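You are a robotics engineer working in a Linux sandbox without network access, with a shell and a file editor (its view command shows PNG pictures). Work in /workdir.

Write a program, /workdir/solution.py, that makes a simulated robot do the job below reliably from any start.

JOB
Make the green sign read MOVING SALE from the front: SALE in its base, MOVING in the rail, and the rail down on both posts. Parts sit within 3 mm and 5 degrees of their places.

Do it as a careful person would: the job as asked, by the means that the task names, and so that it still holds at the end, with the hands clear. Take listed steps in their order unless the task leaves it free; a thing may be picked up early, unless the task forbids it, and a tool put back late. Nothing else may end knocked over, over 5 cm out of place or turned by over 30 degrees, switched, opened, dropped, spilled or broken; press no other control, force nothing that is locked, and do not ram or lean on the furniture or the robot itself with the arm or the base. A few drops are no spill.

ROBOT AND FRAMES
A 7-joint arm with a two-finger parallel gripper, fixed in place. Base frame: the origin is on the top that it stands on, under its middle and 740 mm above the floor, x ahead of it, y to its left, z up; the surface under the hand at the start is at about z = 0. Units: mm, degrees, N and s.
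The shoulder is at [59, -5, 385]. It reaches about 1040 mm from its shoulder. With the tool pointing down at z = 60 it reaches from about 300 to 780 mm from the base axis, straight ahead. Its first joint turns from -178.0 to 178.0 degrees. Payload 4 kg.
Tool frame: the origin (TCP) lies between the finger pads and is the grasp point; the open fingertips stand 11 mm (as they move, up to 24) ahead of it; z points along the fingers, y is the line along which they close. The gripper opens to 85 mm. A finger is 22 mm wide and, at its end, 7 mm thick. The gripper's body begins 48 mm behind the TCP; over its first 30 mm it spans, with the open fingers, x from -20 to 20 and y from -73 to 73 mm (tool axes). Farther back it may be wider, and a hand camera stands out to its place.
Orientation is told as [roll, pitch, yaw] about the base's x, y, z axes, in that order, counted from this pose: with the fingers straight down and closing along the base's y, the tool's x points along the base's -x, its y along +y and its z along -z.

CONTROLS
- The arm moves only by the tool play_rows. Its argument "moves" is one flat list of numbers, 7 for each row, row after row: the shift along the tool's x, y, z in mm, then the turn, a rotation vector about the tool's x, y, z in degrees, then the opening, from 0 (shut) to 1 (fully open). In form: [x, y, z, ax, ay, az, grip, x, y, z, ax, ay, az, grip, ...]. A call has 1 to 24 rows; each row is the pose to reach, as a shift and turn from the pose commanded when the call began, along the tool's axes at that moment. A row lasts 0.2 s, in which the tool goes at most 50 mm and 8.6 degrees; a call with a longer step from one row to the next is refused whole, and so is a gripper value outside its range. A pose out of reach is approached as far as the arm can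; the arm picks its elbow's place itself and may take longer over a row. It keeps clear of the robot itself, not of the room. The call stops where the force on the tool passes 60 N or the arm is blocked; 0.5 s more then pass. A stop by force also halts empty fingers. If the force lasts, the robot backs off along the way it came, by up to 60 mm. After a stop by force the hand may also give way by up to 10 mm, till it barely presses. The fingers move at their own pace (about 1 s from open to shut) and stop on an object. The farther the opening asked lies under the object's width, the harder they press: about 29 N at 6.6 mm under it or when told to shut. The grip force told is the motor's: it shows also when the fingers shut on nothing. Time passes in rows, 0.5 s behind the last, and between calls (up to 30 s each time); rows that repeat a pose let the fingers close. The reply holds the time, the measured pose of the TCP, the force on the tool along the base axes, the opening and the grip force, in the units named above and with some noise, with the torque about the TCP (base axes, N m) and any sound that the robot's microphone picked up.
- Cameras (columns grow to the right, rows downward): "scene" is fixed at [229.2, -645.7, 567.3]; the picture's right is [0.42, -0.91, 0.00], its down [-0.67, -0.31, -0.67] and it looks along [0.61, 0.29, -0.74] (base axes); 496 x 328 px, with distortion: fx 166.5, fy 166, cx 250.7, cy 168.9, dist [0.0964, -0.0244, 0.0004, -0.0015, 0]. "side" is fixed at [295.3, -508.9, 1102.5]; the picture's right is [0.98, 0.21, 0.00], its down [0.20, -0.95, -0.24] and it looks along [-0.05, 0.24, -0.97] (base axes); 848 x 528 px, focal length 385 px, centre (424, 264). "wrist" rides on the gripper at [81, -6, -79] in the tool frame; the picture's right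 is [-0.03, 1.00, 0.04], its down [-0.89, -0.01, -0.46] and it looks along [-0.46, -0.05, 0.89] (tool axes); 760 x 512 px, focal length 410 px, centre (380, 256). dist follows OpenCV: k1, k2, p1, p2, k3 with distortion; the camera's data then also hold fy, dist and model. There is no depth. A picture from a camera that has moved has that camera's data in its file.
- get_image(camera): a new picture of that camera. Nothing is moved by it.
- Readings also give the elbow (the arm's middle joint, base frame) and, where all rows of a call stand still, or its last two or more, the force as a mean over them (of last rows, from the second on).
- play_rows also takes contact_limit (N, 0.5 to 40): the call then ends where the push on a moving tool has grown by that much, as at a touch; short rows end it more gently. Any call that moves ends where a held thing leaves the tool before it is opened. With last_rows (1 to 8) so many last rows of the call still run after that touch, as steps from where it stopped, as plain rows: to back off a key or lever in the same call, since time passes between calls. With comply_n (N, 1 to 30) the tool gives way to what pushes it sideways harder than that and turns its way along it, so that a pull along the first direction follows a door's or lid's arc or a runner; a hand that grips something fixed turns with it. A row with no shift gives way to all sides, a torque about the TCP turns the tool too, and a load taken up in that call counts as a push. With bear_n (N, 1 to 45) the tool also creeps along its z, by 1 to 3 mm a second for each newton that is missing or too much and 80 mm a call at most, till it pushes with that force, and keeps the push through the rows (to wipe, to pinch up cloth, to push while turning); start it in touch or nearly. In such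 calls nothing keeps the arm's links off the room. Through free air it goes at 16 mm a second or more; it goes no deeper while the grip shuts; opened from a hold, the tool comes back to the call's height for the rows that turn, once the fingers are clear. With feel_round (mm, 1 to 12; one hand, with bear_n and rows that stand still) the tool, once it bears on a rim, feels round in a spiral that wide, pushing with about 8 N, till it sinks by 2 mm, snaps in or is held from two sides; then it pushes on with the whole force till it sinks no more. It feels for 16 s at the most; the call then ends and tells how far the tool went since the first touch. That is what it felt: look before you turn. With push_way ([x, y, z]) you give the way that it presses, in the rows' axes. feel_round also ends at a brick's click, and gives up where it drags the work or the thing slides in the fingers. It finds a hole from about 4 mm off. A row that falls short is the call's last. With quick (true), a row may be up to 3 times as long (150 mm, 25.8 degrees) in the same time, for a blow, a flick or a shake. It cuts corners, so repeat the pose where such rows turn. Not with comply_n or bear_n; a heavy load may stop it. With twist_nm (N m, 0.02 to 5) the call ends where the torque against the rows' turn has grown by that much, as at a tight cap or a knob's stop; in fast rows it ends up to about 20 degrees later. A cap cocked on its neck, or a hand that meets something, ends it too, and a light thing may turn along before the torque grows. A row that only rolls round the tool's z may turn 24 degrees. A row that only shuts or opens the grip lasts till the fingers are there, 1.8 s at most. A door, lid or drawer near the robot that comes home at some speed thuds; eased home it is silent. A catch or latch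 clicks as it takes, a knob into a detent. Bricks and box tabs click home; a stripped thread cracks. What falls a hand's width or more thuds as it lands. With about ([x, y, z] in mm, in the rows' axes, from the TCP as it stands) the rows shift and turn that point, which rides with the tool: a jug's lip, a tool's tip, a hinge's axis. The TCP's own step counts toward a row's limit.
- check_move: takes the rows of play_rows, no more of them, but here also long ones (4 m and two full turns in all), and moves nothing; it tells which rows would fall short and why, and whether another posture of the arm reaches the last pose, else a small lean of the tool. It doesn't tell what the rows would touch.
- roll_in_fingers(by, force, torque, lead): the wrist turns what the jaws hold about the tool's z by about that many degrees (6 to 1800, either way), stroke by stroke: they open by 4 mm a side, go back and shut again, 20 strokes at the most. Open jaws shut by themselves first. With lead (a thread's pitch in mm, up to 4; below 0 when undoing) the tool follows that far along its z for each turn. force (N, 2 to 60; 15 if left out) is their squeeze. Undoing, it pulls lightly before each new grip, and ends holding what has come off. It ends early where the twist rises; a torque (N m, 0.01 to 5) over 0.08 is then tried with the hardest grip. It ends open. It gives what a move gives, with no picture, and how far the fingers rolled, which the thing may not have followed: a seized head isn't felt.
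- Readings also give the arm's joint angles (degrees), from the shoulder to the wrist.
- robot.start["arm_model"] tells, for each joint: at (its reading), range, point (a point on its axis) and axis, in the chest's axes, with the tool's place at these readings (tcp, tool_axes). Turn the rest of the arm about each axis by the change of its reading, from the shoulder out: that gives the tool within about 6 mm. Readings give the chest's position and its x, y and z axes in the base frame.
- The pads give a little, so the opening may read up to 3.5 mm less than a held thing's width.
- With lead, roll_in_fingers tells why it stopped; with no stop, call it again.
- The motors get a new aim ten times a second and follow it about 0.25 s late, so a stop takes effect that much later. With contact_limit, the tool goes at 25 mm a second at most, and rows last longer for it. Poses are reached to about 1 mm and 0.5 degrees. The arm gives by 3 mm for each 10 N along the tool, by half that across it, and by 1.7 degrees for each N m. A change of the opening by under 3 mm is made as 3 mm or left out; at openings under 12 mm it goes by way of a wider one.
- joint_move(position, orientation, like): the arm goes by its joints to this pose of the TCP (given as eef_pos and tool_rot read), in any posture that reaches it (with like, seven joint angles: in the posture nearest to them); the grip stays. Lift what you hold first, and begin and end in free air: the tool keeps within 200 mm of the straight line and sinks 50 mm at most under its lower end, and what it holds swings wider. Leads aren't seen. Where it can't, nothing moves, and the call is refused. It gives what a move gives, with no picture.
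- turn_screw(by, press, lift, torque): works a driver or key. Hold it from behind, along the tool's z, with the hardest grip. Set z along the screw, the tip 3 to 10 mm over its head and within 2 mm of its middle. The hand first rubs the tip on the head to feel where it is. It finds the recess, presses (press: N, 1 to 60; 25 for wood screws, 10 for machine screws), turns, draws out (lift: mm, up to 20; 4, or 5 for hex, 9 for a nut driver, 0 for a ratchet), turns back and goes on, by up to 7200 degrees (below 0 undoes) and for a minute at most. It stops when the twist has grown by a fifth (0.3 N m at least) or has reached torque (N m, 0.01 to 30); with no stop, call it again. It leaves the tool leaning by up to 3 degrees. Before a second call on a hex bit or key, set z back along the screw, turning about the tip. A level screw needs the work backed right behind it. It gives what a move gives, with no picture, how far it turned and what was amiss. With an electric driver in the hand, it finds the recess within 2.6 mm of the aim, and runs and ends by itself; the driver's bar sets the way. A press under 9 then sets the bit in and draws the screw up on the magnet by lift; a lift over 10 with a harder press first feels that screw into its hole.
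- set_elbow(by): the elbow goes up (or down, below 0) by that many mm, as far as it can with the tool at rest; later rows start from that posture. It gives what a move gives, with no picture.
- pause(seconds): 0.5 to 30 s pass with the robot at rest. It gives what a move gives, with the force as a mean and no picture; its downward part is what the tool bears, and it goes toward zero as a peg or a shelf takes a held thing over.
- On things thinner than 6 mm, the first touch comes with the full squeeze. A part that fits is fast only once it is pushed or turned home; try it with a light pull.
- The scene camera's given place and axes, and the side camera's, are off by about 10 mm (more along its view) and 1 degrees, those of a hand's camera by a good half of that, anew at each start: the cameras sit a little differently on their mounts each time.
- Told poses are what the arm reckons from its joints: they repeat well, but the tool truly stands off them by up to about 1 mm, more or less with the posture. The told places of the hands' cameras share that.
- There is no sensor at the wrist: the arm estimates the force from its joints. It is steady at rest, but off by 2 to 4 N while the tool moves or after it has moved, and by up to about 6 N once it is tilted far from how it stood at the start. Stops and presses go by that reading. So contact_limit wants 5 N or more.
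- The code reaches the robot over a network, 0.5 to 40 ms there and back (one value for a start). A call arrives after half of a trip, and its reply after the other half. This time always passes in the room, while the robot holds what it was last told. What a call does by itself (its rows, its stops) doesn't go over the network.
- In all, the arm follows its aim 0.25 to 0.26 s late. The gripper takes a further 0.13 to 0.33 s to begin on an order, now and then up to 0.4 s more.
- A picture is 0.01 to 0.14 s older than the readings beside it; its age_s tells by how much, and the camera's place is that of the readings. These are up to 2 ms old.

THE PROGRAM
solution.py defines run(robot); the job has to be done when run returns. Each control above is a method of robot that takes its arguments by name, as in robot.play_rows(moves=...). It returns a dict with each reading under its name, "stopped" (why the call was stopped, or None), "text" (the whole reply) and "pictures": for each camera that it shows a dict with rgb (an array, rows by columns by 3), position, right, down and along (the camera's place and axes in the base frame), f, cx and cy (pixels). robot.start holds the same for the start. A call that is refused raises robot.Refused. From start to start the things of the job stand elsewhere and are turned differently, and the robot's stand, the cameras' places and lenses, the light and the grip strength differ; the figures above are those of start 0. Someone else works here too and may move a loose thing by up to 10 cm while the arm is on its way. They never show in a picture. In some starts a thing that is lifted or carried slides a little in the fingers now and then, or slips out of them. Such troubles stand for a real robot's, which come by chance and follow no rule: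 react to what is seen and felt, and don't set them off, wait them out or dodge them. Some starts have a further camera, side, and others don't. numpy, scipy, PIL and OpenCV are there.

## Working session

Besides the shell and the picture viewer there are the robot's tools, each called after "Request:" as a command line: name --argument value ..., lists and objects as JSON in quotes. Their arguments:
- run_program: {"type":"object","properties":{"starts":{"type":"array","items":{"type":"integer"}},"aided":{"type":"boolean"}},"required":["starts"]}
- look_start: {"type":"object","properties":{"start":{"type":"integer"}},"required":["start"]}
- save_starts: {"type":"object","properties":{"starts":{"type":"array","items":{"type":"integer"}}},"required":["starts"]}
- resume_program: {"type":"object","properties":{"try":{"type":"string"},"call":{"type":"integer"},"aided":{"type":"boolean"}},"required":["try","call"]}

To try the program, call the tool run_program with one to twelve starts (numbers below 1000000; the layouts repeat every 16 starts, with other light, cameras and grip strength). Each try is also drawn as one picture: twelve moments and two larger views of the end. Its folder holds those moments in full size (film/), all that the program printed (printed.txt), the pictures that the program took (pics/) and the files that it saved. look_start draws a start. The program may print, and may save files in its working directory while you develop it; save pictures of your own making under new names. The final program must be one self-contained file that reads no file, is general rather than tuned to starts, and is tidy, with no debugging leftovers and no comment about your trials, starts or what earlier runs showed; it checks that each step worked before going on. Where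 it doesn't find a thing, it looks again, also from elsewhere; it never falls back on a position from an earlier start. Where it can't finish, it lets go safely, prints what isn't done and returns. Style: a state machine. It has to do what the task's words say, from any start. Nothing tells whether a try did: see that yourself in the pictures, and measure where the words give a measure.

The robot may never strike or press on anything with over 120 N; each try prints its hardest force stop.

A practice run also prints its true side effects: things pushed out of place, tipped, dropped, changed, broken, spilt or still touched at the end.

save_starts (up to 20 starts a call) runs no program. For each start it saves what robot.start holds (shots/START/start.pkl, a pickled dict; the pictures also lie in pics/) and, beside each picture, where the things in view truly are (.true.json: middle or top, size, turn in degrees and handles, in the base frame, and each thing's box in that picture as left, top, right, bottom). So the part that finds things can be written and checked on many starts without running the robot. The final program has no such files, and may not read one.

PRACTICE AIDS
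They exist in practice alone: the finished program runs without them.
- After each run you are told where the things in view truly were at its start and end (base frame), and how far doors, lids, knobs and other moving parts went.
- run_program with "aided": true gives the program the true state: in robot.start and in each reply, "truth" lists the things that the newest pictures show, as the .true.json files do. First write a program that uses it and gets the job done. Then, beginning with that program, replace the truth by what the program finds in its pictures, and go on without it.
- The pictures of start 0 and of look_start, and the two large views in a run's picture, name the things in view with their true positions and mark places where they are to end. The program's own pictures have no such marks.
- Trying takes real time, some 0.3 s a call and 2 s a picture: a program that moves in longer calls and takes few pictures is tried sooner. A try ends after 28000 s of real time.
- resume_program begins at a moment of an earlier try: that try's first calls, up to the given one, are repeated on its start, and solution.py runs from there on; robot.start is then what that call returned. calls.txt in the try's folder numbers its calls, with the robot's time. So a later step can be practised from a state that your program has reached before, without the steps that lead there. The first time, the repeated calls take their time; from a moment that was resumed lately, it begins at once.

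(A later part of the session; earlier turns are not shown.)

```bash
cd /workdir && cat src/d_vision.py src/e_letters.py
```

```text
# ---------------------------------------------------------------- seeing

def camera_pose(picture):
    pose = shift(*picture["position"])
    axes = np.column_stack([picture["right"], picture["down"], picture["along"]])
    pose[:3, :3] = Rotation.from_matrix(axes).as_matrix()
    return pose


def sample(image, pixels):
    """The image's values at pixel places of any array shape."""
    flat = pixels.reshape(len(pixels), -1, 2).astype(np.float32)
    values = [cv2.remap(image, rows, None, cv2.INTER_LINEAR, borderMode=cv2.BORDER_REPLICATE)
              for rows in np.array_split(flat, len(flat) // 30000 + 1)]
    return np.concatenate(values).reshape(pixels.shape[:-1] + image.shape[2:])


def blurred(image, blur):
    return cv2.GaussianBlur(image, (0, 0), blur)


def ramp(values, low, high):
    return np.clip((values - low) / (high - low), 0.0, 1.0)


class Eye:
    """The wrist camera: where it truly sits on the hand, and its colour cast."""

    def __init__(self, arm):
        self.arm = arm
        self.told_mount = inv(arm.pose) @ camera_pose(arm.robot.start["pictures"]["wrist"])
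        self.mount = self.told_mount
        self.white = np.ones(3, np.float32)

    def look(self):
        return View(self, self.arm.robot.get_image(camera="wrist")["pictures"]["wrist"], self.arm.gap)


class View:
    """One picture of the wrist camera."""

    def __init__(self, eye, picture, gap):
        self.eye, self.gap = eye, gap
        self.tool = camera_pose(picture) @ inv(eye.told_mount)
        self.focal, self.centre = picture["f"], np.array([picture["cx"], picture["cy"]]) - 0.5
        self.image = blurred(np.asarray(picture["rgb"], np.float32), 0.7)
        self.limits = np.array(self.image.shape[1::-1])
        self.masks = {}

    @property
    def pose(self):
        return self.tool @ self.eye.mount

    def project(self, points):
        local = apply(inv(self.pose), points)
        return self.centre + self.focal * local[..., :2] / np.maximum(local[..., 2:], 1.0)

    def rays(self, pixels):
        flat = (np.asarray(pixels, float) - self.centre) / self.focal
        return np.concatenate([flat, np.ones_like(flat[..., :1])], axis=-1) @ self.pose[:3, :3].T

    def shows(self, points, bodies=(), margin=3.0):
        """Which points are in the picture and not behind the hand, grown by `margin`, or one of the bodies."""
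        pixels, eye = self.project(points), self.pose[:3, 3]
        seen = ((pixels > 4.0) & (pixels < self.limits - 5.0)).all(axis=1)
        solids = [(body.pose, body.boxes()) for body in bodies]
        if margin is not None:
            solids.append((self.tool, hand_boxes(self.gap)[:8] + np.array([[-margin], [margin]])))
        for pose, boxes in solids:
            seen[seen] = ~hidden(eye, points[seen], pose, boxes)
        return seen

    def mask(self, paint):
        """How well each pixel matches a paint, from 0 to 1."""
        if not self.masks:
            red, green, blue = np.moveaxis(np.log(self.image / self.eye.white + 4.0), 2, 0)
            self.masks = {"green": ramp(green - 0.8 * red - 0.2 * blue, 0.07, 0.19),
                          "wood": ramp(red - blue, 0.18, 0.36) * ramp(red - green, 0.04, 0.14),
                          "red": ramp(red - green, 0.15, 0.7)}
            light = ramp(green - np.percentile(green, 70), -1.0, -0.7)
            self.masks["ivory"] = light * (1.0 - self.masks["green"]) * (1.0 - ramp(red - blue, 0.25, 0.45))
        return self.masks[paint]

    @cached_property
    def edge_field(self):
        """The way that crisp edges run at each pixel, as cosine and sine of twice their angle; faint ones count too."""
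        light = np.log(self.image + 25.0)
        down, right = np.gradient(light - blurred(light, 4.0), axis=(0, 1))
        xx, yy, xy = (right * right).mean(axis=2), (down * down).mean(axis=2), (right * down).mean(axis=2)
        grain = 5.0 * np.median(xx + yy) + 0.004 ** 2
        return np.dstack([yy - xx, -2.0 * xy]) * (1.6 / (cv2.dilate(xx + yy, np.ones((5, 5))) + grain))[..., None]

    def edge_support(self, edges, scale, poses, field):
        """For each of many poses of a part and each of its edge points: the picture's support, and how well it is seen."""
        local = (inv(self.pose) @ poses).astype(np.float32)
        points, along, face, flank = [edges[name].astype(np.float32) @ local[:, :3, :3].transpose(0, 2, 1)
                                      for name in ("point", "along", "face", "flank")]
        points = points * scale + local[:, None, :3, 3]
        flat = points[..., :2] / points[..., 2:]
        pixels = self.centre + self.focal * flat
        run = along[..., :2] - flat * along[..., 2:]
        x, y = np.moveaxis(unit(run), 2, 0)
        field = sample(field, pixels)
        facing = ((points * face).sum(axis=2) < 0) | ((points * flank).sum(axis=2) < 0)
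        inside = ((pixels > 2.0) & (pixels < self.limits - 3.0)).all(axis=2)
        return field[..., 0] * (x * x - y * y) + field[..., 1] * 2.0 * x * y, norm(run) * (facing & inside)


class Trace:
    """The edge points of one body that a view shows, and where the picture has them."""

    def __init__(self, view, body, others, outline, margin=3.0):
        self.view, self.body = view, body
        edges = body.edges()
        points = edges["point"] * body.scale
        sight = unit(apply(inv(body.pose), view.pose[:3, 3]) - points)
        face, flank = (sight * edges["face"]).sum(axis=1), (sight * edges["flank"]).sum(axis=1)
        pixels = self.pixels_of(points)
        along = unit(self.pixels_of(points + edges["along"]) - pixels)
        normal = along[:, ::-1] * [1.0, -1.0]
        outward = edges["flank"] + edges["face"] if outline else np.cross(edges["face"], np.cross(edges["flank"], edges["face"]))
        normal *= np.sign(((self.pixels_of(points + outward) - pixels) * normal).sum(axis=1))[:, None]
        if outline:
            keep = edges["outline"] & ((face > 0) != (flank > 0))
        else:
            foot = self.pixels_of(points - edges["face"] * edges["depth"][:, None])
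            width = np.abs(((foot - pixels) * normal).sum(axis=1))
            keep = edges["sharp"] & (face > 0.05) & ~((flank > 0) & (width > 0.5) & (width < 4.0))
        keep[keep] = view.shows(apply(body.pose, (points + 2.0 * edges["face"])[keep]), {body, *others}, margin)
        self.edges, self.pixels, self.along, self.normal = edges[keep], pixels[keep], along[keep], normal[keep]
        self.found = self.pixels
        self.valid = np.zeros(len(self.pixels), bool)

    def pixels_of(self, points):
        return self.view.project(apply(self.body.pose, points))

    def profiles(self, image, reach):
        across, beside = np.arange(-reach, reach + 1.0), np.array([-1.5, 0.0, 1.5])
        pixels = (self.pixels[:, None, None] + self.normal[:, None, None] * across[:, None, None]
                  + self.along[:, None, None] * beside[:, None])
        return sample(image, pixels).mean(axis=2)

    def take_peaks(self, strength, least):
        reach = strength.shape[1] // 2
        left, middle, right = strength[:, :-2], strength[:, 1:-1], strength[:, 2:]
        offsets = np.arange(1.0 - reach, reach)
        peaks = middle * (middle >= left) * (middle > right) * (middle > least)
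        best = np.arange(len(peaks)), np.argmax(peaks * np.exp(-(offsets / reach) ** 2), axis=1)
        bend = np.minimum(left[best] + right[best] - 2.0 * middle[best], -1e-6)
        offset = offsets[best[1]] + np.clip(0.5 * (left[best] - right[best]) / bend, -0.5, 0.5)
        self.found, self.valid = self.pixels + self.normal * offset[:, None], peaks[best] > 0

    def find_outline(self, reach):
        """Look for the end of the body's paint within `reach` pixels."""
        if len(self.pixels):
            paint = self.profiles(self.view.mask(self.body.shape.paint), reach + 3)
            self.take_peaks((paint[:, :-4] + paint[:, 1:-3] - paint[:, 3:-1] - paint[:, 4:]) / 2.0, 0.4)
        return self

    def find_edges(self, reach):
        """Look for a step in brightness or colour within `reach` pixels."""
        if len(self.pixels):
            colours = self.profiles(self.view.image, reach + 2)
            steps = (colours[:, 2:] - colours[:, :-2]) / 2.0
            contrast = self.edges["contrast"][:, None]
            self.take_peaks(np.where(contrast == 0, norm(steps) / np.sqrt(3.0), steps.mean(axis=2) * contrast), 2.0)
        return self

    def errors(self):
        pixels = self.pixels_of(self.edges["point"] * self.body.scale)
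        return ((pixels - self.found) * self.normal).sum(axis=1)[self.valid]


def adjust(place, values, spreads, traces, tolerance):
    """Robust least squares: the values, each near zero by its spread, with which `place` best fits the traces."""
    spreads = np.asarray(spreads, float)

    def errors(trial):
        place(trial)
        return np.concatenate([trace.errors() for trace in traces])

    now = errors(values)
    slopes = np.column_stack([(errors(values + 0.01 * step) - now) / 0.01 for step in np.eye(len(values))])
    change = np.zeros(len(values))
    for loosen in (4.0, 2.0, 1.0, 1.0, 1.0):
        weights = 0.3 / (1.0 + ((now + slopes @ change) / (tolerance * loosen)) ** 2) ** 2
        weighted = slopes.T * weights
        change = -np.linalg.solve(weighted @ slopes + np.diag(spreads ** -2), weighted @ now + values / spreads ** 2)
    place(values + change)
    return values + change


def agreement(traces, tolerance):
    """The share of the edge points in view that were found where they belong."""
    good = sum(np.count_nonzero(np.abs(trace.errors()) < tolerance) for trace in traces)
    return good / max(25, sum(len(trace.pixels) for trace in traces))


def nudged(pose, values):
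    return pose @ shift(*values[:3]) @ turn(values[3:6])


def find_fingers(views):
    """Shift the camera's mount till the open fingers' edges lie where the pictures have them."""
    view = views[0]
    light = np.log(np.max([each.image.mean(axis=2) for each in views], axis=0) + 10.0)
    for step, span in ((1.8, 27.0), (0.4, 2.4)):
        trace = Trace(view, Body(finger_shape(view.gap), view.tool), (), False, None)
        local = apply(inv(view.eye.mount), trace.edges["point"])
        offsets = grid(*[np.arange(-span, span + 0.1, step)] * 3)
        moved = (local - offsets[:, None]).astype(np.float32)
        pixels = view.centre + view.focal * moved[..., :2] / moved[..., 2:]
        smooth, across = blurred(light, 2.0 * step), trace.normal * 3.0 * step
        score = (sample(smooth, pixels + across) - sample(smooth, pixels - across)) @ trace.edges["contrast"]
        view.eye.mount = view.eye.mount @ shift(*offsets[np.argmax(score)])


def find_white(views):
    """Take the colour cast from the lighter half of what the views show, which is mostly the table."""
    colours = np.concatenate([view.image[::6, ::6].reshape(-1, 3) for view in views])
    colours = colours[colours.max(axis=1) < 250.0]
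    white = np.median(colours[colours.sum(axis=1) > np.median(colours.sum(axis=1))], axis=0)
    views[0].eye.white = white / white.mean()


class PaintMap:
    """Where the views show one paint, as a map of a level plane."""

    CELL = 4.0
    XS, YS = np.arange(-350.0, 1100.0, CELL), np.arange(-1000.0, 1000.0, CELL)

    def __init__(self, views, paint, height):
        self.points = grid(self.XS, self.YS, [height])
        total, count = np.zeros((2, len(self.points)), np.float32)
        for view in views:
            seen = view.shows(self.points)
            pixels = view.project(self.points).reshape(len(self.XS), -1, 2)
            total += seen * sample(view.mask(paint), pixels).ravel()
            count += seen
        self.evidence = (total + 0.03) / (count + 0.1)

    def best_rectangle(self, length, width):
        """Score, x, y and yaw of the best place for a painted rectangle with bare surroundings."""
        cells = int((length / 2.0 + 30.0) / self.CELL)
        offsets = grid(*[np.arange(-cells, cells + 1) * self.CELL] * 2, [0.0])
        evidence, found = self.evidence.reshape(len(self.XS), -1), []
        for yaw in np.arange(0.0, 180.0, 3.0):
            outside = (np.abs(apply(turn(-Z * yaw), offsets)[:, :2]) - [length / 2.0, width / 2.0]).max(axis=1)
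            inside, ring = outside < 2.0, (outside > 12.0) & (outside < 24.0)
            kernel = inside / inside.sum() - ring / ring.sum()
            scores = cv2.filter2D(evidence, -1, kernel.reshape(2 * cells + 1, -1)).ravel()
            found.append((scores.max(), *self.points[scores.argmax(), :2], yaw))
        return max(found)

    def erase(self, body, margin):
        half = np.array(body.shape.size[:2]) * body.scale / 2.0 + margin
        self.evidence[(np.abs(apply(inv(body.pose), self.points)[:, :2]) < half).all(axis=1)] = 0.0


def fit(body, views, others, spreads, outline=(), edges=(4, 3, 2), margin=3.0):
    """Move a body to where the views show it, and tell how well it then agrees with them.

    `spreads` say how far it may shift and turn along its own axes; `outline` and `edges` are the
    reaches in pixels of the coarse rounds, by its paint, and of the fine ones.
    """
    start, values = body.pose, np.zeros(6)

    def place(trial):
        body.pose = nudged(start, trial)

    for reach in outline:
        traces = [Trace(view, body, others, True, margin).find_outline(reach) for view in views]
        values = adjust(place, values, spreads, traces, reach / 3.0)
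    for reach in edges:
        traces = [Trace(view, body, others, False, margin).find_edges(reach) for view in views]
        values = adjust(place, values, spreads, traces, reach / 3.0)
    return agreement(traces, 1.3)


def calibrate(views, bodies, others):
    """Fit the camera's mount, the parts' scale, the table's height and the bodies' places together."""
    eye, starts, scale = views[0].eye, [body.pose for body in bodies], bodies[0].scale
    so_far = inv(eye.told_mount) @ eye.mount
    values = np.concatenate([so_far[:3, 3], turn_of(so_far), np.zeros(2 + 3 * len(bodies))])
    spreads = [6.0] * 3 + [0.6] * 3 + [5.0, 8.0] + [15.0, 15.0, 4.0] * len(bodies)
    pads = finger_shape(FULL_GAP)

    def place(trial):
        eye.mount = nudged(eye.told_mount, trial)
        for body, start, (x, y, yaw) in zip(bodies, starts, trial[8:].reshape(-1, 3)):
            body.scale, body.pose = scale + trial[6] / 100.0, start @ flat_pose(x, y, trial[7], yaw)

    for reach, outline in ((24, True), (14, True), (8, True), (5, True), (4, False), (3, False), (2, False)):
        traces = [Trace(view, body, others, outline) for view in views for body in bodies]
        traces = [trace.find_outline(reach) if outline else trace.find_edges(reach) for trace in traces]
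        fingers = [Trace(view, Body(pads, view.tool), (), False, None).find_edges(min(reach, 4)) for view in views]
        values = adjust(place, values, spreads, traces + fingers, reach / 3.0)
    return min(agreement(traces, 1.3), agreement(fingers, 1.3))


def face_patch(view, pose, xs, zs, others):
    """Pixel places of a grid on the x-z plane of a pose, and which of them are in sight."""
    points = apply(pose, grid(zs, [0.0], xs)[:, ::-1])
    seen = view.shows(points - 1.5 * pose[:3, 1], others) & (unit(view.pose[:3, 3] - points) @ pose[:3, 1] < -0.15)
    return view.project(points).reshape(len(zs), -1, 2), seen.reshape(len(zs), -1)


# ---------------------------------------------------------------- letters

BASE_WORD, RAIL_WORD = "SALE", "MOVING"
LETTERS = BASE_WORD + RAIL_WORD
TYPEFACE = {
    RAIL_WORD: """
        ............. ............. ............. .....+++..... ............. .............
        ............. ............. +##.......##+ .....###..... ..++......++. .....+++.....
        .+++.....+++. ...+#####+... .##+.....+##. .....###..... .+###....+##. ..+######+...
        .###....+###. ..####+####.. .###.....###. .....###..... .+###+...+##. .+###+++###..
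        .###+...####. .+##.....##+. .+##.....##+. .....###..... .+####...+##. .###.....##..
        .####...#+##. .##+.....+##. ..##+...+##.. .....###..... .+#+##+..+##. .##..........
        .##+#..+#+##. +##.......##. ..###...###.. .....###..... .+#++##..+##. .##..........
        .##.#+.##.##. +##.......##. ..+##...##+.. .....###..... .+#+.##+.+##. .##....+++++.
        .##.##.#+.##. +##.......##. ...##+.+##... .....###..... .+#+..##.+##. .##....#####.
        .##.+#+#..##. .##......+##. ...+##.+##... .....###..... .+#+..+##+##. .##+.....+##.
        .##.+###..##. .##+.....##+. ...+##.##+... .....###..... .+#+...##+##. .+##.....+##.
        .##..##+..##. .+##+..+###.. ....##+##.... .....###..... .+#+...+####. ..+##++++##+.
        .#+..+#...#+. ..+######+... ....+###+.... .....###..... .+#+....####. ...+######+..
        ............. ....++++..... .....###..... .....###..... .+#+.....##+. .............
        ............. ............. ......+...... .....+#+..... ............. .............""",
    BASE_WORD: """
        ............. ............. ..++......... .............
        ...+#####+... .....+++..... .+##+........ .+##########.
        ..#########.. ....+###+.... .+##+........ .##########+.
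        .###....+##+. ....####+.... .+##+........ .###.........
        .###.....+... ....##.##.... .+##+........ .###.........
        .###+........ ...+#+.##+... .+##+........ .###.........
        .+####++..... ...##+.+##... .+##+........ .###+++++++..
        ..+#######+.. ..+##...##... .+##+........ .##########..
        .....++####+. ..+##...##+.. .+##+........ .###+++++++..
        .........###. ..#########.. .+##+........ .###.........
        .........+##. .+##+++++##.. .+##+........ .###.........
        .##+.....+##. .###.....##+. .+##+........ .###.........
        .###+++++##+. .##+.....+##. .+##+........ .###++++####.
        ..+#######+.. .##.......##. .+##########. .###########.
        ....+++++.... ............. .+##########. .++++++......""",
}


def face_ink(view, pose, scale, others):
    """The red on the front face of a tile at a pose, in 1 mm cells, and which cells are in sight."""
    face = pose @ shift(y=-TILE_SIZE[1] / 2.0 * scale)
    pixels, seen = face_patch(view, face, np.arange(-24.0, 25.0) * scale, np.arange(58.0, 3.0, -1.0) * scale, others)
    return sample(view.mask("red"), pixels), seen


def glyph(letter):
    """A letter's ink in 1 mm cells; a character of TYPEFACE stands for 3 x 3 mm."""
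    word = next(word for word in TYPEFACE if letter in word)
    rows = TYPEFACE[word].split()[word.index(letter)::len(word)]
    cells = np.array([[".+#".index(mark) / 2.0 for mark in row] for row in rows], np.float32)
    return cv2.resize(np.pad(cells, 1), None, fx=3, fy=3)


def likeness(ink):
    """The correlation of a face's ink with each of LETTERS."""
    ink = blurred(np.pad(ink.astype(np.float32), 3), 1.0)
    return np.array([cv2.matchTemplate(ink, glyph(letter), cv2.TM_CCOEFF_NORMED).max() for letter in LETTERS])


def printed_share(view, pose, scale, others):
    """How much of the front face of a sign base at a pose is covered by light print."""
    face = pose @ shift(y=-BASE_SIZE[1] / 2.0 * scale)
    pixels, seen = face_patch(view, face, np.arange(-90.0, 91.0) * scale, np.arange(7.0, 24.0) * scale, others)
    light = sample(view.image, pixels).mean(axis=2)[seen]
    return np.mean(light > 1.5 * np.percentile(light, 25)) if len(light) > 600 else np.nan
```

```bash
cd /workdir && cat src/e_search.py src/f_scene.py
```

```text
# ---------------------------------------------------------------- finding a loose tile

class TileSearch:
    """Finds a tile, however it lies, in what the known bodies leave unexplained in some views."""

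    BORDER = np.delete(grid([-21, 0, 21], [0], [4, 31, 58]), 4, axis=0)
    TENON = grid([-10, 0, 10], [0], [-8])

    def __init__(self, views, bodies, table, scale):
        self.views, self.table, self.scale = views, table, scale
        self.random = np.random.default_rng(0)
        shape = tile_shape()
        shape.add_box(TENON_SIZE, z=-TENON_SIZE[2], spacing=3.0)
        self.edges = shape.edges[2::6]
        self.masks = [self.explain(view, bodies) for view in views]

    def explain(self, view, bodies):
        """Three masks: where no known edge or upright thing is, where the bare table should be, and what is strange."""
        eye, size = view.pose[:3, 3], view.limits // 2
        rays = view.rays(2.0 * grid(range(size[1]), range(size[0]))[:, ::-1] + 0.5)
        ground = eye + rays * ((self.table - 5.0 - eye[2]) / np.minimum(rays[:, 2], -0.05))[:, None]

        def covered(solids, margin):
            mask = np.any([hidden(eye, ground, pose, boxes + [[-margin], [margin]]) for pose, boxes in solids], axis=0)
            return cv2.resize(mask.reshape(size[1], -1).astype(np.float32), tuple(view.limits.tolist()))

        blocks = [(body.pose, body.boxes()[:1]) for body in bodies if body.tiles]
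        rest = [(body.pose, body.boxes()[1:] if body.tiles else body.boxes()) for body in bodies]
        clear = 1.0 - covered(rest + [(view.tool, hand_boxes(view.gap)[:8])], 3.0)
        bare, painted = clear * (1.0 - covered(blocks, 2.0)), clear * covered(blocks, -2.0)
        lines = ramp(norm(blurred(view.edge_field, 1.0)), 0.3, 0.6)
        return bare + painted, bare, bare * lines + 0.3 * painted * view.mask("ivory")

    def suspects(self, spot, radius, count):
        """The points within a radius of a spot round which the views show the most that is strange."""
        points = grid(*[np.arange(-radius, radius, 6.0)] * 2, [10.0, 25.0, 40.0, 55.0]) + [*spot[:2], self.table]
        total, seen = np.zeros((2, len(points)))
        for view, (usable, _, strange) in zip(self.views, self.masks):
            blur = 24.0 * view.focal / (view.pose[2, 3] - self.table)
            maps = np.dstack([blurred(strange, blur), blurred(strange, 2.5 * blur), blurred(usable, blur)])
            near, far, sight = sample(maps, view.project(points)).T * view.shows(points)
            total, seen = total + np.sqrt(near) - np.sqrt(far), seen + sight
        evidence = total / (seen + 0.7)
        for _ in range(count):
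            point = points[np.argmax(evidence)]
            evidence[norm((points - point)[:, :2]) < 35.0] = -1.0
            yield point

    def scores(self, poses, blur):
        """How well the views support each of many poses of the tile."""
        points = np.concatenate([self.BORDER, self.TENON]) * self.scale
        points = points @ poses[:, :3, :3].transpose(0, 2, 1) + poses[:, None, :3, 3]
        total = np.minimum(0.0, points[..., 2].min(axis=1) - self.table - 2.0)
        for view, (usable, bare, _) in zip(self.views, self.masks):
            if view.shows(points[:50, 0], margin=None).any():
                field = blurred(view.edge_field * usable[..., None], blur) * np.hypot(1.0, blur / 2.0)
                support, seen = view.edge_support(self.edges, self.scale, poses, field)
                border, tenon = np.split(view.project(points), [len(self.BORDER)], axis=1)
                total += (support * seen).sum(axis=1)
                total += 0.7 * sample(usable * (view.mask("ivory") - 1.0), border).sum(axis=1)
                total += 0.7 * sample(bare * (view.mask("wood") - 0.4), tenon).sum(axis=1)
        return total

    def best_near(self, point):
        """Score and pose of the best supported tile round a point: random poses, of which the best breed."""
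        turns = Rotation.from_quat(self.random.normal(size=(40000, 4))).as_rotvec(degrees=True)
        middles = many_poses(self.random.normal(point, 11.0, turns.shape), turns)
        to_origin = inv(tile_middle(self.scale))
        for blur, keep in ((4.0, 800), (4.0, 400), (4.0, 200), (2.5, 200), (2.5, 100), (1.5, 60), (1.5, 20), (1.0, 10)):
            best = middles[np.argsort(-self.scores(middles @ to_origin, blur))[:keep]]
            best = np.concatenate([best, best[:keep // 4] @ DOWN, best[:keep // 8] @ turn(Y * 90.0)])
            steps = self.random.normal(size=(2, 8 * len(best), 3)) * blur
            middles = np.concatenate([best, np.repeat(best, 8, axis=0) @ many_poses(0.6 * steps[0], 1.8 * steps[1])])
        return max(zip(self.scores(middles @ to_origin, 1.0), middles @ to_origin), key=first)

    def best(self, spot, radius):
        """Score and pose of the best supported tile within a radius of a spot."""
        return max(map(self.best_near, self.suspects(spot, radius, int(np.sqrt(radius / 7.0)))), key=first)


# ---------------------------------------------------------------- the workplace

STAND = np.array([[(-110, -138, 62), (128, 232, 104)], [(-105, -105, 0), (105, 105, 62)],
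                  [(5, -55, 100), (115, 55, 450)], [(-110, 120, 100), (-15, 220, 1200)]], float)

# How far a fit may shift (mm) and turn (degrees) a part along its own axes.
ON_TABLE = (15.0, 15.0, 0.6, 0.05, 0.05, 8.0)
IN_PLACE = (2.0, 2.0, 0.4, 0.05, 0.05, 1.5)


class Tile(Body):
    """A letter tile. It stands in a holder's slot, or has a pose of its own while it is held or lies about."""

    def __init__(self, scale):
        self.letter = self.holder = self.slot = None
        self.backwards = False
        super().__init__(tile_shape(), np.eye(4), scale)

    @property
    def pose(self):
        return self.holder.seat(self.slot) @ turn(Z * 180.0 * self.backwards) if self.holder else self.own_pose

    @pose.setter
    def pose(self, pose):
        if self.holder:
            self.holder.tiles[self.slot] = None
        self.own_pose, self.holder, self.slot = pose, None, None

    def put(self, holder, slot, backwards=False):
        self.holder, self.slot, self.backwards = holder, slot, backwards
        holder.tiles[slot] = self


class Workplace:
    """The robot among the parts: what stands where, and how to move and look without touching it."""

    def __init__(self, robot):
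        self.arm = Arm(robot)
        self.eye = Eye(self.arm)
        self.stand = Body(Shape(), np.eye(4))
        self.stand.shape.boxes = STAND
        self.base = self.rail = None
        self.racks, self.tiles = [], []
        self.table, self.scale = 0.0, 0.97
        self.load = self.grip = None

    def holders(self):
        return [body for body in (self.base, self.rail, *self.racks) if body]

    def bodies(self, without=None):
        loose = [tile for tile in self.tiles if not tile.holder]
        return [body for body in (self.stand, *self.holders(), *loose) if body is not without]

    def obstacles(self, without=None):
        """The table and all bodies but one, by default the load, as a list of (pose, boxes)."""
        table = np.array([[(-2000, -2000, self.table - 50), (2000, 2000, self.table)]])
        return [(np.eye(4), table)] + [(body.pose, body.boxes()) for body in self.bodies(without or self.load)]

    def hand(self, pose):
        """The hand and its load at a tool pose, as a list of (pose, boxes)."""
        solids = [(pose, hand_boxes(self.arm.gap))]
        return solids + [(pose @ self.grip, self.load.boxes())] if self.load else solids

    def clear_between(self, start, goal, margin):
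        return all(self.arm.strain(pose) < np.inf and clearance(self.hand(pose), self.obstacles()) > margin
                   for pose in between(start, goal, 8))

    def aloft(self, pose):
        """The pose, raised till the hand and its load are well over all parts."""
        tops = [self.table + PIN_TOP] + [body.pose[2, 3] + body.boxes()[:, 1, 2].max()
                                         for body in self.holders() if body is not self.load]
        middles, axes, halves = placed_boxes(self.hand(pose))
        lowest = np.min(middles[:, 2] - (np.abs(axes[:, :, 2]) * halves).sum(axis=1))
        return self.arm.from_polar(self.arm.polar(shift(z=max(0.0, max(tops) + 35.0 - lowest)) @ pose))

    def insist(self, arrived):
        if not arrived:
            raise Trouble(f"the arm did not arrive ({self.arm.reading['stopped'] or 'out of reach'})")

    def move(self, goal, **options):
        self.insist(self.arm.line(goal, **options))

    def rise(self):
        if difference(self.arm.aim, self.aloft(self.arm.aim))[0] > 5.0:
            self.move(self.aloft(self.arm.aim))

    def travel(self, goal):
        """Go to a pose: straight if it is near and the way is free, else over all parts."""
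        arm = self.arm
        distance, angle = difference(arm.aim, goal)
        same_way = abs(arm.polar(goal)[5] - arm.polar(arm.aim)[5]) < 40.0
        if not (distance < 160.0 and angle < 30.0 and same_way and self.clear_between(arm.aim, goal, 8.0)):
            self.rise()
            self.insist(arm.swing(self.aloft(goal)))
        self.move(goal, settle=1)

    def look(self):
        view = self.eye.look()
        if self.load:
            self.load.pose = view.tool @ self.grip
        return view

    def viewpoint(self, points, stations):
        """The easiest tool pose that shows the points from one of the camera places; earlier places are preferred."""
        arm, lens = self.arm, View(self.eye, self.arm.robot.start["pictures"]["wrist"], FULL_GAP)
        bearing, spin_now = heading(points.mean(axis=0) - arm.shoulder), arm.polar(arm.aim)[5]
        options = []
        for lean_x, lean_y, spin in grid([-30, -15, 0, 15, 30], np.arange(-60, 31, 15), np.arange(-160, 161, 20)):
            attitude = arm.from_polar([bearing, 0.0, 0.0, lean_x, lean_y, spin])
            for rank, station in enumerate(stations):
                lens.tool = shift(*station - (attitude @ self.eye.mount)[:3, 3]) @ attitude
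                off_centre = np.abs(lens.project(points) / lens.centre - 1.0).max()
                if off_centre < 0.93:
                    effort = np.hypot(lean_x, lean_y) / 40.0 + abs(spin - spin_now) / 150.0 + arm.strain(lens.tool)
                    options.append((0.7 * rank + effort + off_centre, lens.tool))
        for cost, lens.tool in sorted(options, key=first):
            if (cost < np.inf and lens.shows(points, margin=5.0).all()
                    and clearance(self.hand(lens.tool), self.obstacles()) > 25.0):
                return lens.tool
        return None

    def look_at(self, points, stations):
        """A view of the points from one of the camera places, or None if the arm reaches none."""
        pose = self.viewpoint(points, stations)
        if pose is None:
            return None
        self.travel(pose)
        return self.look()

    def overview(self, offset):
        """Views from high up that cover the table, turned by `offset` degrees."""
        arm, views = self.arm, []
        side = -1.0 if arm.polar(arm.aim)[0] < 0 else 1.0
        slant = angle_between(self.eye.mount[:3, 2], Z)
        for bearing, pitch in ((72, 7), (24, 7), (-24, 7), (-72, 7), (-48, -17), (48, -17)):
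            self.travel(arm.from_polar([side * bearing + offset, 315.0, 480.0, 0.0, -slant - pitch, 0.0]))
            views.append(self.look())
        return views

    def find_sign(self, views):
        paint, found = PaintMap(views, "green", self.table + 18.0), []
        for shape in (base_shape(), rail_shape()):
            _, x, y, yaw = paint.best_rectangle(shape.size[0] * self.scale, shape.size[1] * self.scale)
            found.append(Body(shape, flat_pose(x, y, self.table, yaw), self.scale))
            paint.erase(found[-1], 15.0)
        return found

    def find_racks(self, views):
        """The racks, each with a tile of unknown letter in every slot."""
        paint, racks = PaintMap(views, "wood", self.table + 14.0), []
        for _ in range(8):
            sizes = {count: paint.best_rectangle(count * RACK_CELL[0] * self.scale, RACK_CELL[1] * self.scale)
                     for count in (2, 3)}
            count = max(sizes, key=lambda count: sizes[count][0] * np.sqrt(count))
            _, x, y, yaw = sizes[count]
            rack = Body(rack_shape(count), flat_pose(x, y, self.table, yaw), self.scale)
            for slot in range(count):
                Tile(self.scale).put(rack, slot)
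            paint.erase(rack, 12.0)
            q = fit(rack, views, self.bodies() + racks, ON_TABLE, (14, 8, 4))
            note('  rack', count, q, sizes[count])  #dbg
            if q > 0.5:
                racks.append(rack)
            if sum(len(rack.tiles) for rack in racks) == len(LETTERS):
                return racks
        raise Trouble("the racks were not found")

    def refit(self, body, views):
        """Correct a body's pose a little, and tell how well it then agrees with the views."""
        before, fits = body.pose, []
        for outline in ((), (8, 4)):
            body.pose = before
            fits.append((fit(body, views, self.bodies(), IN_PLACE, outline), body.pose))
        quality, body.pose = max(fits, key=first)
        note('  refit', body.shape.size[0], '%.2f %.2f' % (fits[0][0], fits[1][0]), (inv(before) @ body.pose)[:3, 3], turn_of(inv(before) @ body.pose))  #dbg
        return quality

    def confirm(self, body, view=None):
        if self.refit(body, [view or self.look()]) < 0.45:
            raise Trouble("a part is no longer where it was")

    def look_round(self, spot, radius, count):
        """Views from several sides of a round patch of the table."""
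        middle, views = np.array([*spot[:2], self.table + 15.0]), []
        ring = np.array([turn(Z * angle)[:3, 0] for angle in range(0, 360, 45)])
        for angle in heading(spot) + (np.arange(count) + 0.5) * 360.0 / count:
            stations = [middle + apply(turn(Z * (angle + aside)), [out, 0.0, 170.0 + 1.3 * radius + up])
                        for out, up in ((120, 0), (80, 0), (40, 40)) for aside in (0, 25, -25)]
            views.append(self.look_at(middle + radius * ring, stations))
        return [view for view in views if view]

    def over_table(self, points):
        """Whether the points lie in the rectangle, square to the sign, that the things on the table span."""
        back = inv(self.base.pose)
        feet = [apply(body.pose, grid(*body.boxes()[0].T)) for body in self.holders()] + [[self.arm.shoulder]]
        feet, points = apply(back, np.concatenate(feet))[:, :2], apply(back, points)[:, :2]
        return bool(np.all((points > feet.min(axis=0)) & (points < feet.max(axis=0))))
```

```bash
cd /workdir && cat /tmp/t14.py; echo ------; cat dev/off.py dev/dropcase.py dev/drop.py dev/snap.py dev/rec.py; ps aux | grep python | head; ls -la /tmp/t14.out dev/dropposes.pkl
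```

```text
exec(open('dev/dropcase.py').read())
cv2.setNumThreads(1)
def one(n):
    d,j,V,extra=case(n)
    if d['near']<70: return
    s=TileSearch(V,j.bodies()+extra,j.table,j.scale); c=np.array(d['truth']['centre'])
    R=sorted(map(s.best_near,s.suspects(d['spot'],280,6)),key=first,reverse=True)
    out=[n]
    false=[r for r in R if norm(apply(r[1],[0,0,25])-c)>45][:1]
    for k,(sc,pose) in enumerate(R[:1]+false):
        t=Tile(j.scale); t.pose=pose
        q=fit(t,V,j.bodies()+extra,[2,2,2,3,3,3],edges=(3,2,2)); m=tile_middle(j.scale)
        ends=np.array([t.pose,t.pose@m@DOWN@inv(m)]); cl=np.array([clearance([(e,t.boxes())],j.obstacles()) for e in ends])
        out+=['| %.0f q %.2f'%(sc,q),s.scores(ends,1.0).round(),cl.round()]
        if k==0:
            e=apply(t.pose,[0,0,25*j.scale])-c
            ink=[[face_ink(v,p,j.scale,j.bodies()) for v in V] for p in (t.pose,t.pose@HALF_TURN)]
            out+=[e.round(1),round(angle_between(t.pose[:3,2],Z)-d['truth']['tilt'],1),'ink',*['%.2f/%.1f'%(sum((a*b).sum() for a,b in I)/(1+sum(b.sum() for a,b in I)),sum(b.mean() for a,b in I)) for I in ink],'' if norm(e)<4 else 'BAD']; keep=t.pose
    print(*out,flush=True); return n,keep,norm(e)
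from multiprocessing import Pool
with Pool(2) as p: R=p.map(one,list(map(int,sys.argv[1:])) or range(65),chunksize=4)
if len(sys.argv)==1: pickle.dump([r for r in R if r],open('dev/dropposes.pkl','wb'))
------
"""offline helpers"""
import pickle,glob,json,sys,os,time
for _f in sorted(glob.glob('/workdir/src/*.py')): exec(compile(open(_f).read(),_f,'exec'))
np.set_printoptions(precision=2, suppress=True, linewidth=170)
def load(run):
    L=pickle.load(open(f'{run}/log.pkl','rb')); files={c:sorted(glob.glob(f'{run}/pics/*_{c}.png'),key=lambda f:int(os.path.basename(f).split('_')[0])) for c in('wrist','scene','side')}
    for n,kw,r in L:
        if isinstance(r,dict):
            for c,p in r['pictures'].items():
                if p.get('png') is not None: p['rgb']=cv2.imdecode(p['png'],1)[:,:,::-1]
                elif files[c]: p['file']=files[c].pop(0); p['rgb']=cv2.imread(p['file'])[:,:,::-1]
    return L
def views_of(run):
    L=load(run)
    class R: start=L[0][2]
    arm=Arm(R); eye=Eye(arm); V=[]; gap=85; T={}
    for n,kw,r in L:
        if not isinstance(r,dict): continue
        gap=r.get('finger_gap',gap)
        if n=='get_image' and 'wrist' in r['pictures']:
            V.append(View(eye,r['pictures']['wrist'],gap)); V[-1].truth=r.get('truth')
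        if len(V)<=8:
            for t in r.get('truth',[]): T[(t['name'],round(t['centre'][0]/5),round(t['centre'][1]/5))]=t
    return eye,V,list(T.values())
def draw(view,traces,k=1,img=None):
    im=cv2.resize(np.clip(view.image[:,:,::-1],0,255).astype(np.uint8),None,fx=k,fy=k,interpolation=cv2.INTER_CUBIC) if img is None else img
    for t in traces:
        if t.view is not view: continue
        px=t.pixels_of(t.edges['point']*t.body.scale); e=np.abs(((px-t.found)*t.normal).sum(1))
        for p,v,ee in zip(px,t.valid,e):
            cv2.circle(im,tuple(int(round(((c+.5)*k-.5)*8)) for c in p),7,(0,255,255) if v and ee<1 else (0,0,255),-1,cv2.LINE_AA,3)
    return im
def mont(ims,n,out='/workdir/m.png',sc=1):
    ims=[cv2.resize(i,None,fx=sc,fy=sc,interpolation=cv2.INTER_AREA) for i in ims]
    while len(ims)%n: ims.append(ims[0]*0)
    cv2.imwrite(out,np.vstack([np.hstack(ims[i:i+n]) for i in range(0,len(ims),n)]))
_cache={}
def run_data(run):
    if run not in _cache:
        _cache.clear(); _cache[run]=load(run),pickle.load(open(run+'/snaps.pkl','rb'))
    return _cache[run]
def job_at(run,i):
    L,S=run_data(run); s=S[i]
    class R: start=L[0][2]
    j=Job(R); j.eye.mount=s['mount']; j.eye.white=s['white']; j.table=s['table']; j.scale=s['scale']
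    H=[Body({4:base_shape,6:rail_shape}.get(n,lambda:rack_shape(n))(),p,j.scale) for n,p in s['holders']]
    if H: j.base,j.rail,*j.racks=H
    for letter,h,slot,back,pose in s['tiles']:
        t=Tile(j.scale); t.letter=letter; t.pose=pose; j.tiles.append(t)
        if h is not None: t.put(H[h],slot,back)
    j.load=None if s['load'] is None else j.rail if s['load']=='rail' else j.tiles[s['load']]
    j.grip=s['grip']; j.grasp=s['grasp'] and Grasp(*s['grasp'][:3])
    if s['target']: j.target=(H[s['target'][0]],s['target'][1])
    if s['tile'] is not None: j.tile=j.tiles[s['tile']]
    j.arm.reading=s['reading']; j.arm.aim=j.arm.pose; j.arm.opening=s['opening']
    v=View(j.eye,L[i][2]['pictures']['wrist'],j.arm.gap); v.truth=L[i][2].get('truth')
    return j,v
def plan_map(j,extra=(),k=0.45):
    im=np.full((int(1500*k),int(1150*k),3),255,np.uint8)
    P=lambda p:np.round(np.stack([(p[...,0]+150)*k,(750-p[...,1])*k],-1)).astype(np.int32)
    cv2.circle(im,tuple(P(j.arm.shoulder).tolist()),int(260*k),(200,200,200))
    for (pose,boxes),c in [(o,(0,0,0)) for o in j.obstacles(j)[1:]]+[(e,(0,0,255)) for e in extra]:
        for b in boxes: cv2.polylines(im,[cv2.convexHull(P(apply(pose,grid(*b.T))))],True,c)
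    return im
exec(open('dev/off.py').read())
def case(n):
    d=pickle.load(open(f'dev/drops/{n:03}.pkl','rb')); j,_=job_at(d['run'],d['K'][0]); V=[job_at(d['run'],i)[1] for i in d['K']]
    j.tiles=[t for t in j.tiles if t.holder]; extra=[]
    for o in d['old']:
        b=Body(Shape(),shift(*o['centre'][:2],0)); b.shape.boxes=np.array([[(-30,-30,j.table),(30,30,o['foot_top_z'][1])]],float); extra.append(b)
    d['near']=min([norm(np.array(o['centre'])-d['truth']['centre']) for o in d['old']]+[999])
    return d,j,V,extra


import random
_seat0=Job.seat_tile
def _choose(self):
    self.dropped=getattr(self,'dropped',[])
    for holder, word in ((self.base, BASE_WORD), (self.rail, RAIL_WORD)):
        for slot, letter in enumerate(word):
            if not holder.tiles[slot] and letter not in self.dropped:
                self.tile, self.target = self.tile_of(letter), (holder, slot)
                return State.FETCH_TILE
    return State.DONE
def _fetch(self):
    tile,(holder,slot)=self.tile,self.target
    self.dropped.append(tile.letter)
    grasp=self.best_grasp(face_grasps(self.scale),[tile.pose,holder.seat(slot)],self.obstacles())
    self.drop=grasp is None or random.random()<(0.35 if holder is self.base else 0.8)
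    grasp=grasp or self.best_grasp(face_grasps(self.scale),[tile.pose],self.obstacles())
    if grasp is None: return State.CHOOSE
    self.pick(tile,tile.holder,grasp)
    self.move(shift(z=20.0)@self.arm.aim,step=7.0)
    return State.SEAT_TILE
def _seat(self):
    if not self.drop: return _seat0(self)
    arm=self.arm; holder,slot=self.target
    self.rise()
    a,b=arm.polar(arm.aim),arm.polar(self.aloft(holder.seat(slot)@inv(self.grip)))
    b[1]=max(b[1],260)
    arm.swing(arm.from_polar(a+(b-a)*random.uniform(0.0,0.9)))
    way=unit(arm.from_polar(b)[:3,3]-arm.aim[:3,3])*random.uniform(3,22); p=arm.aim
    arm.play([shift(*way*k)@p for k in (1,2,3,4,4,4)],45.0)
    spot=arm.pose[:3,3]; self.load.pose=shift(z=-900); self.load=None
    arm.set_fingers(FULL_GAP)
    note('DROP',self.tile.letter,spot)
    note('VIEWS',len(self.look_round(spot,100.0,4)))
    return State.CHOOSE
def _recover(self):
    if self.load: self.load.pose=shift(z=-900); self.load=None
    self.arm.set_fingers(40.0); self.rise(); self.arm.set_fingers(85.0)
    return State.CHOOSE
Job.choose,Job.fetch_tile,Job.seat_tile,Job.recover=_choose,_fetch,_seat,_recover
MOST_TROUBLES=6
FEEL_STEPS=FEEL_STEPS[:3]
def _snap(job):
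    H=job.holders() if job.base else []
    H=[job.base,job.rail,*job.racks] if job.base else []
    return dict(mount=job.eye.mount.copy(),white=job.eye.white.copy(),table=job.table,scale=job.scale,
        holders=[(len(h.tiles),h.pose.copy()) for h in H],
        tiles=[(t.letter,H.index(t.holder) if t.holder else None,t.slot,t.backwards,None if t.pose is None else t.pose.copy()) for t in job.tiles],
        load=None if job.load is None else ('rail' if job.load is job.rail else job.tiles.index(job.load)),
        grip=None if job.grip is None else job.grip.copy(),grasp=tuple(job.grasp) if getattr(job,'grasp',None) else None,
        target=(H.index(job.target[0]),job.target[1]) if getattr(job,'target',None) else None,
        tile=job.tiles.index(job.tile) if getattr(job,'tile',None) in job.tiles else None,
        reading={k:v for k,v in job.arm.reading.items() if k!='pictures'},opening=job.arm.opening,
        caller=[f.name for f in __import__('traceback').extract_stack()[-7:-2]])


# ---- development recorder
import pickle as _pickle, time as _time, traceback as _tb
np.set_printoptions(precision=2, suppress=True, linewidth=170)
_REC=[]
class _Rec:
    def __init__(s, robot):
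        s._r=robot; s.start=robot.start; s.Refused=robot.Refused; s._log=[('start',{},s._pack(robot.start))]
    def _pack(s,r):
        r=dict(r); r['pictures']={c:{**p,'rgb':None} for c,p in r.get('pictures',{}).items()}; return r
    def __getattr__(s,name):
        def call(**kw):
            try: r=getattr(s._r,name)(**kw)
            except s.Refused as e:
                s._log.append((name,kw,str(e))); note('      >> REFUSED',name,e); raise
            s._log.append((name,kw,s._pack(r)))
            x=[l for l in r['text'].split('\n') if not l.startswith(_KNOWN)]
            x=[l for l in x if "changed by as much" not in l]
            if x: note('      >>',' | '.join(x)[:200])
            return r
        return call
_run=run
def run(robot):
    r=_Rec(robot); _REC.append(r); t=_time.time()
    try: _run(r)
    finally:
        _pickle.dump(r._log,open('log.pkl','wb')); _pickle.dump(_SNAPS,open('snaps.pkl','wb')); print('real %.0f s cpu %.0f s'%(_time.time()-t,_time.process_time()))
_KNOWN=('time_s','eef_pos','tool_rot','force','mean force','wrist_torque','finger_gap','grip_force','joint angles','elbow','joints allow','chest ','taken')
_out=open('notes.txt','w')
def note(*a):
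    print(len(_REC[0]._log)-1,*[round(float(x),3) if isinstance(x,(float,np.floating)) else x for x in a],file=_out,flush=True)
_SNAPS={}
_look0=Workplace.look
def _look(self):
    v=_look0(self); _SNAPS[len(_REC[0]._log)-1]=_snap(self); return v
Workplace.look=_look
agent     4661  0.0  0.0   4320  2612 ?        S    13:57   0:00 grep python
-rw-r--r-- 1 agent agent 215 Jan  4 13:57 /tmp/t14.outls: cannot access 'dev/dropposes.pkl': No such file or directory
```

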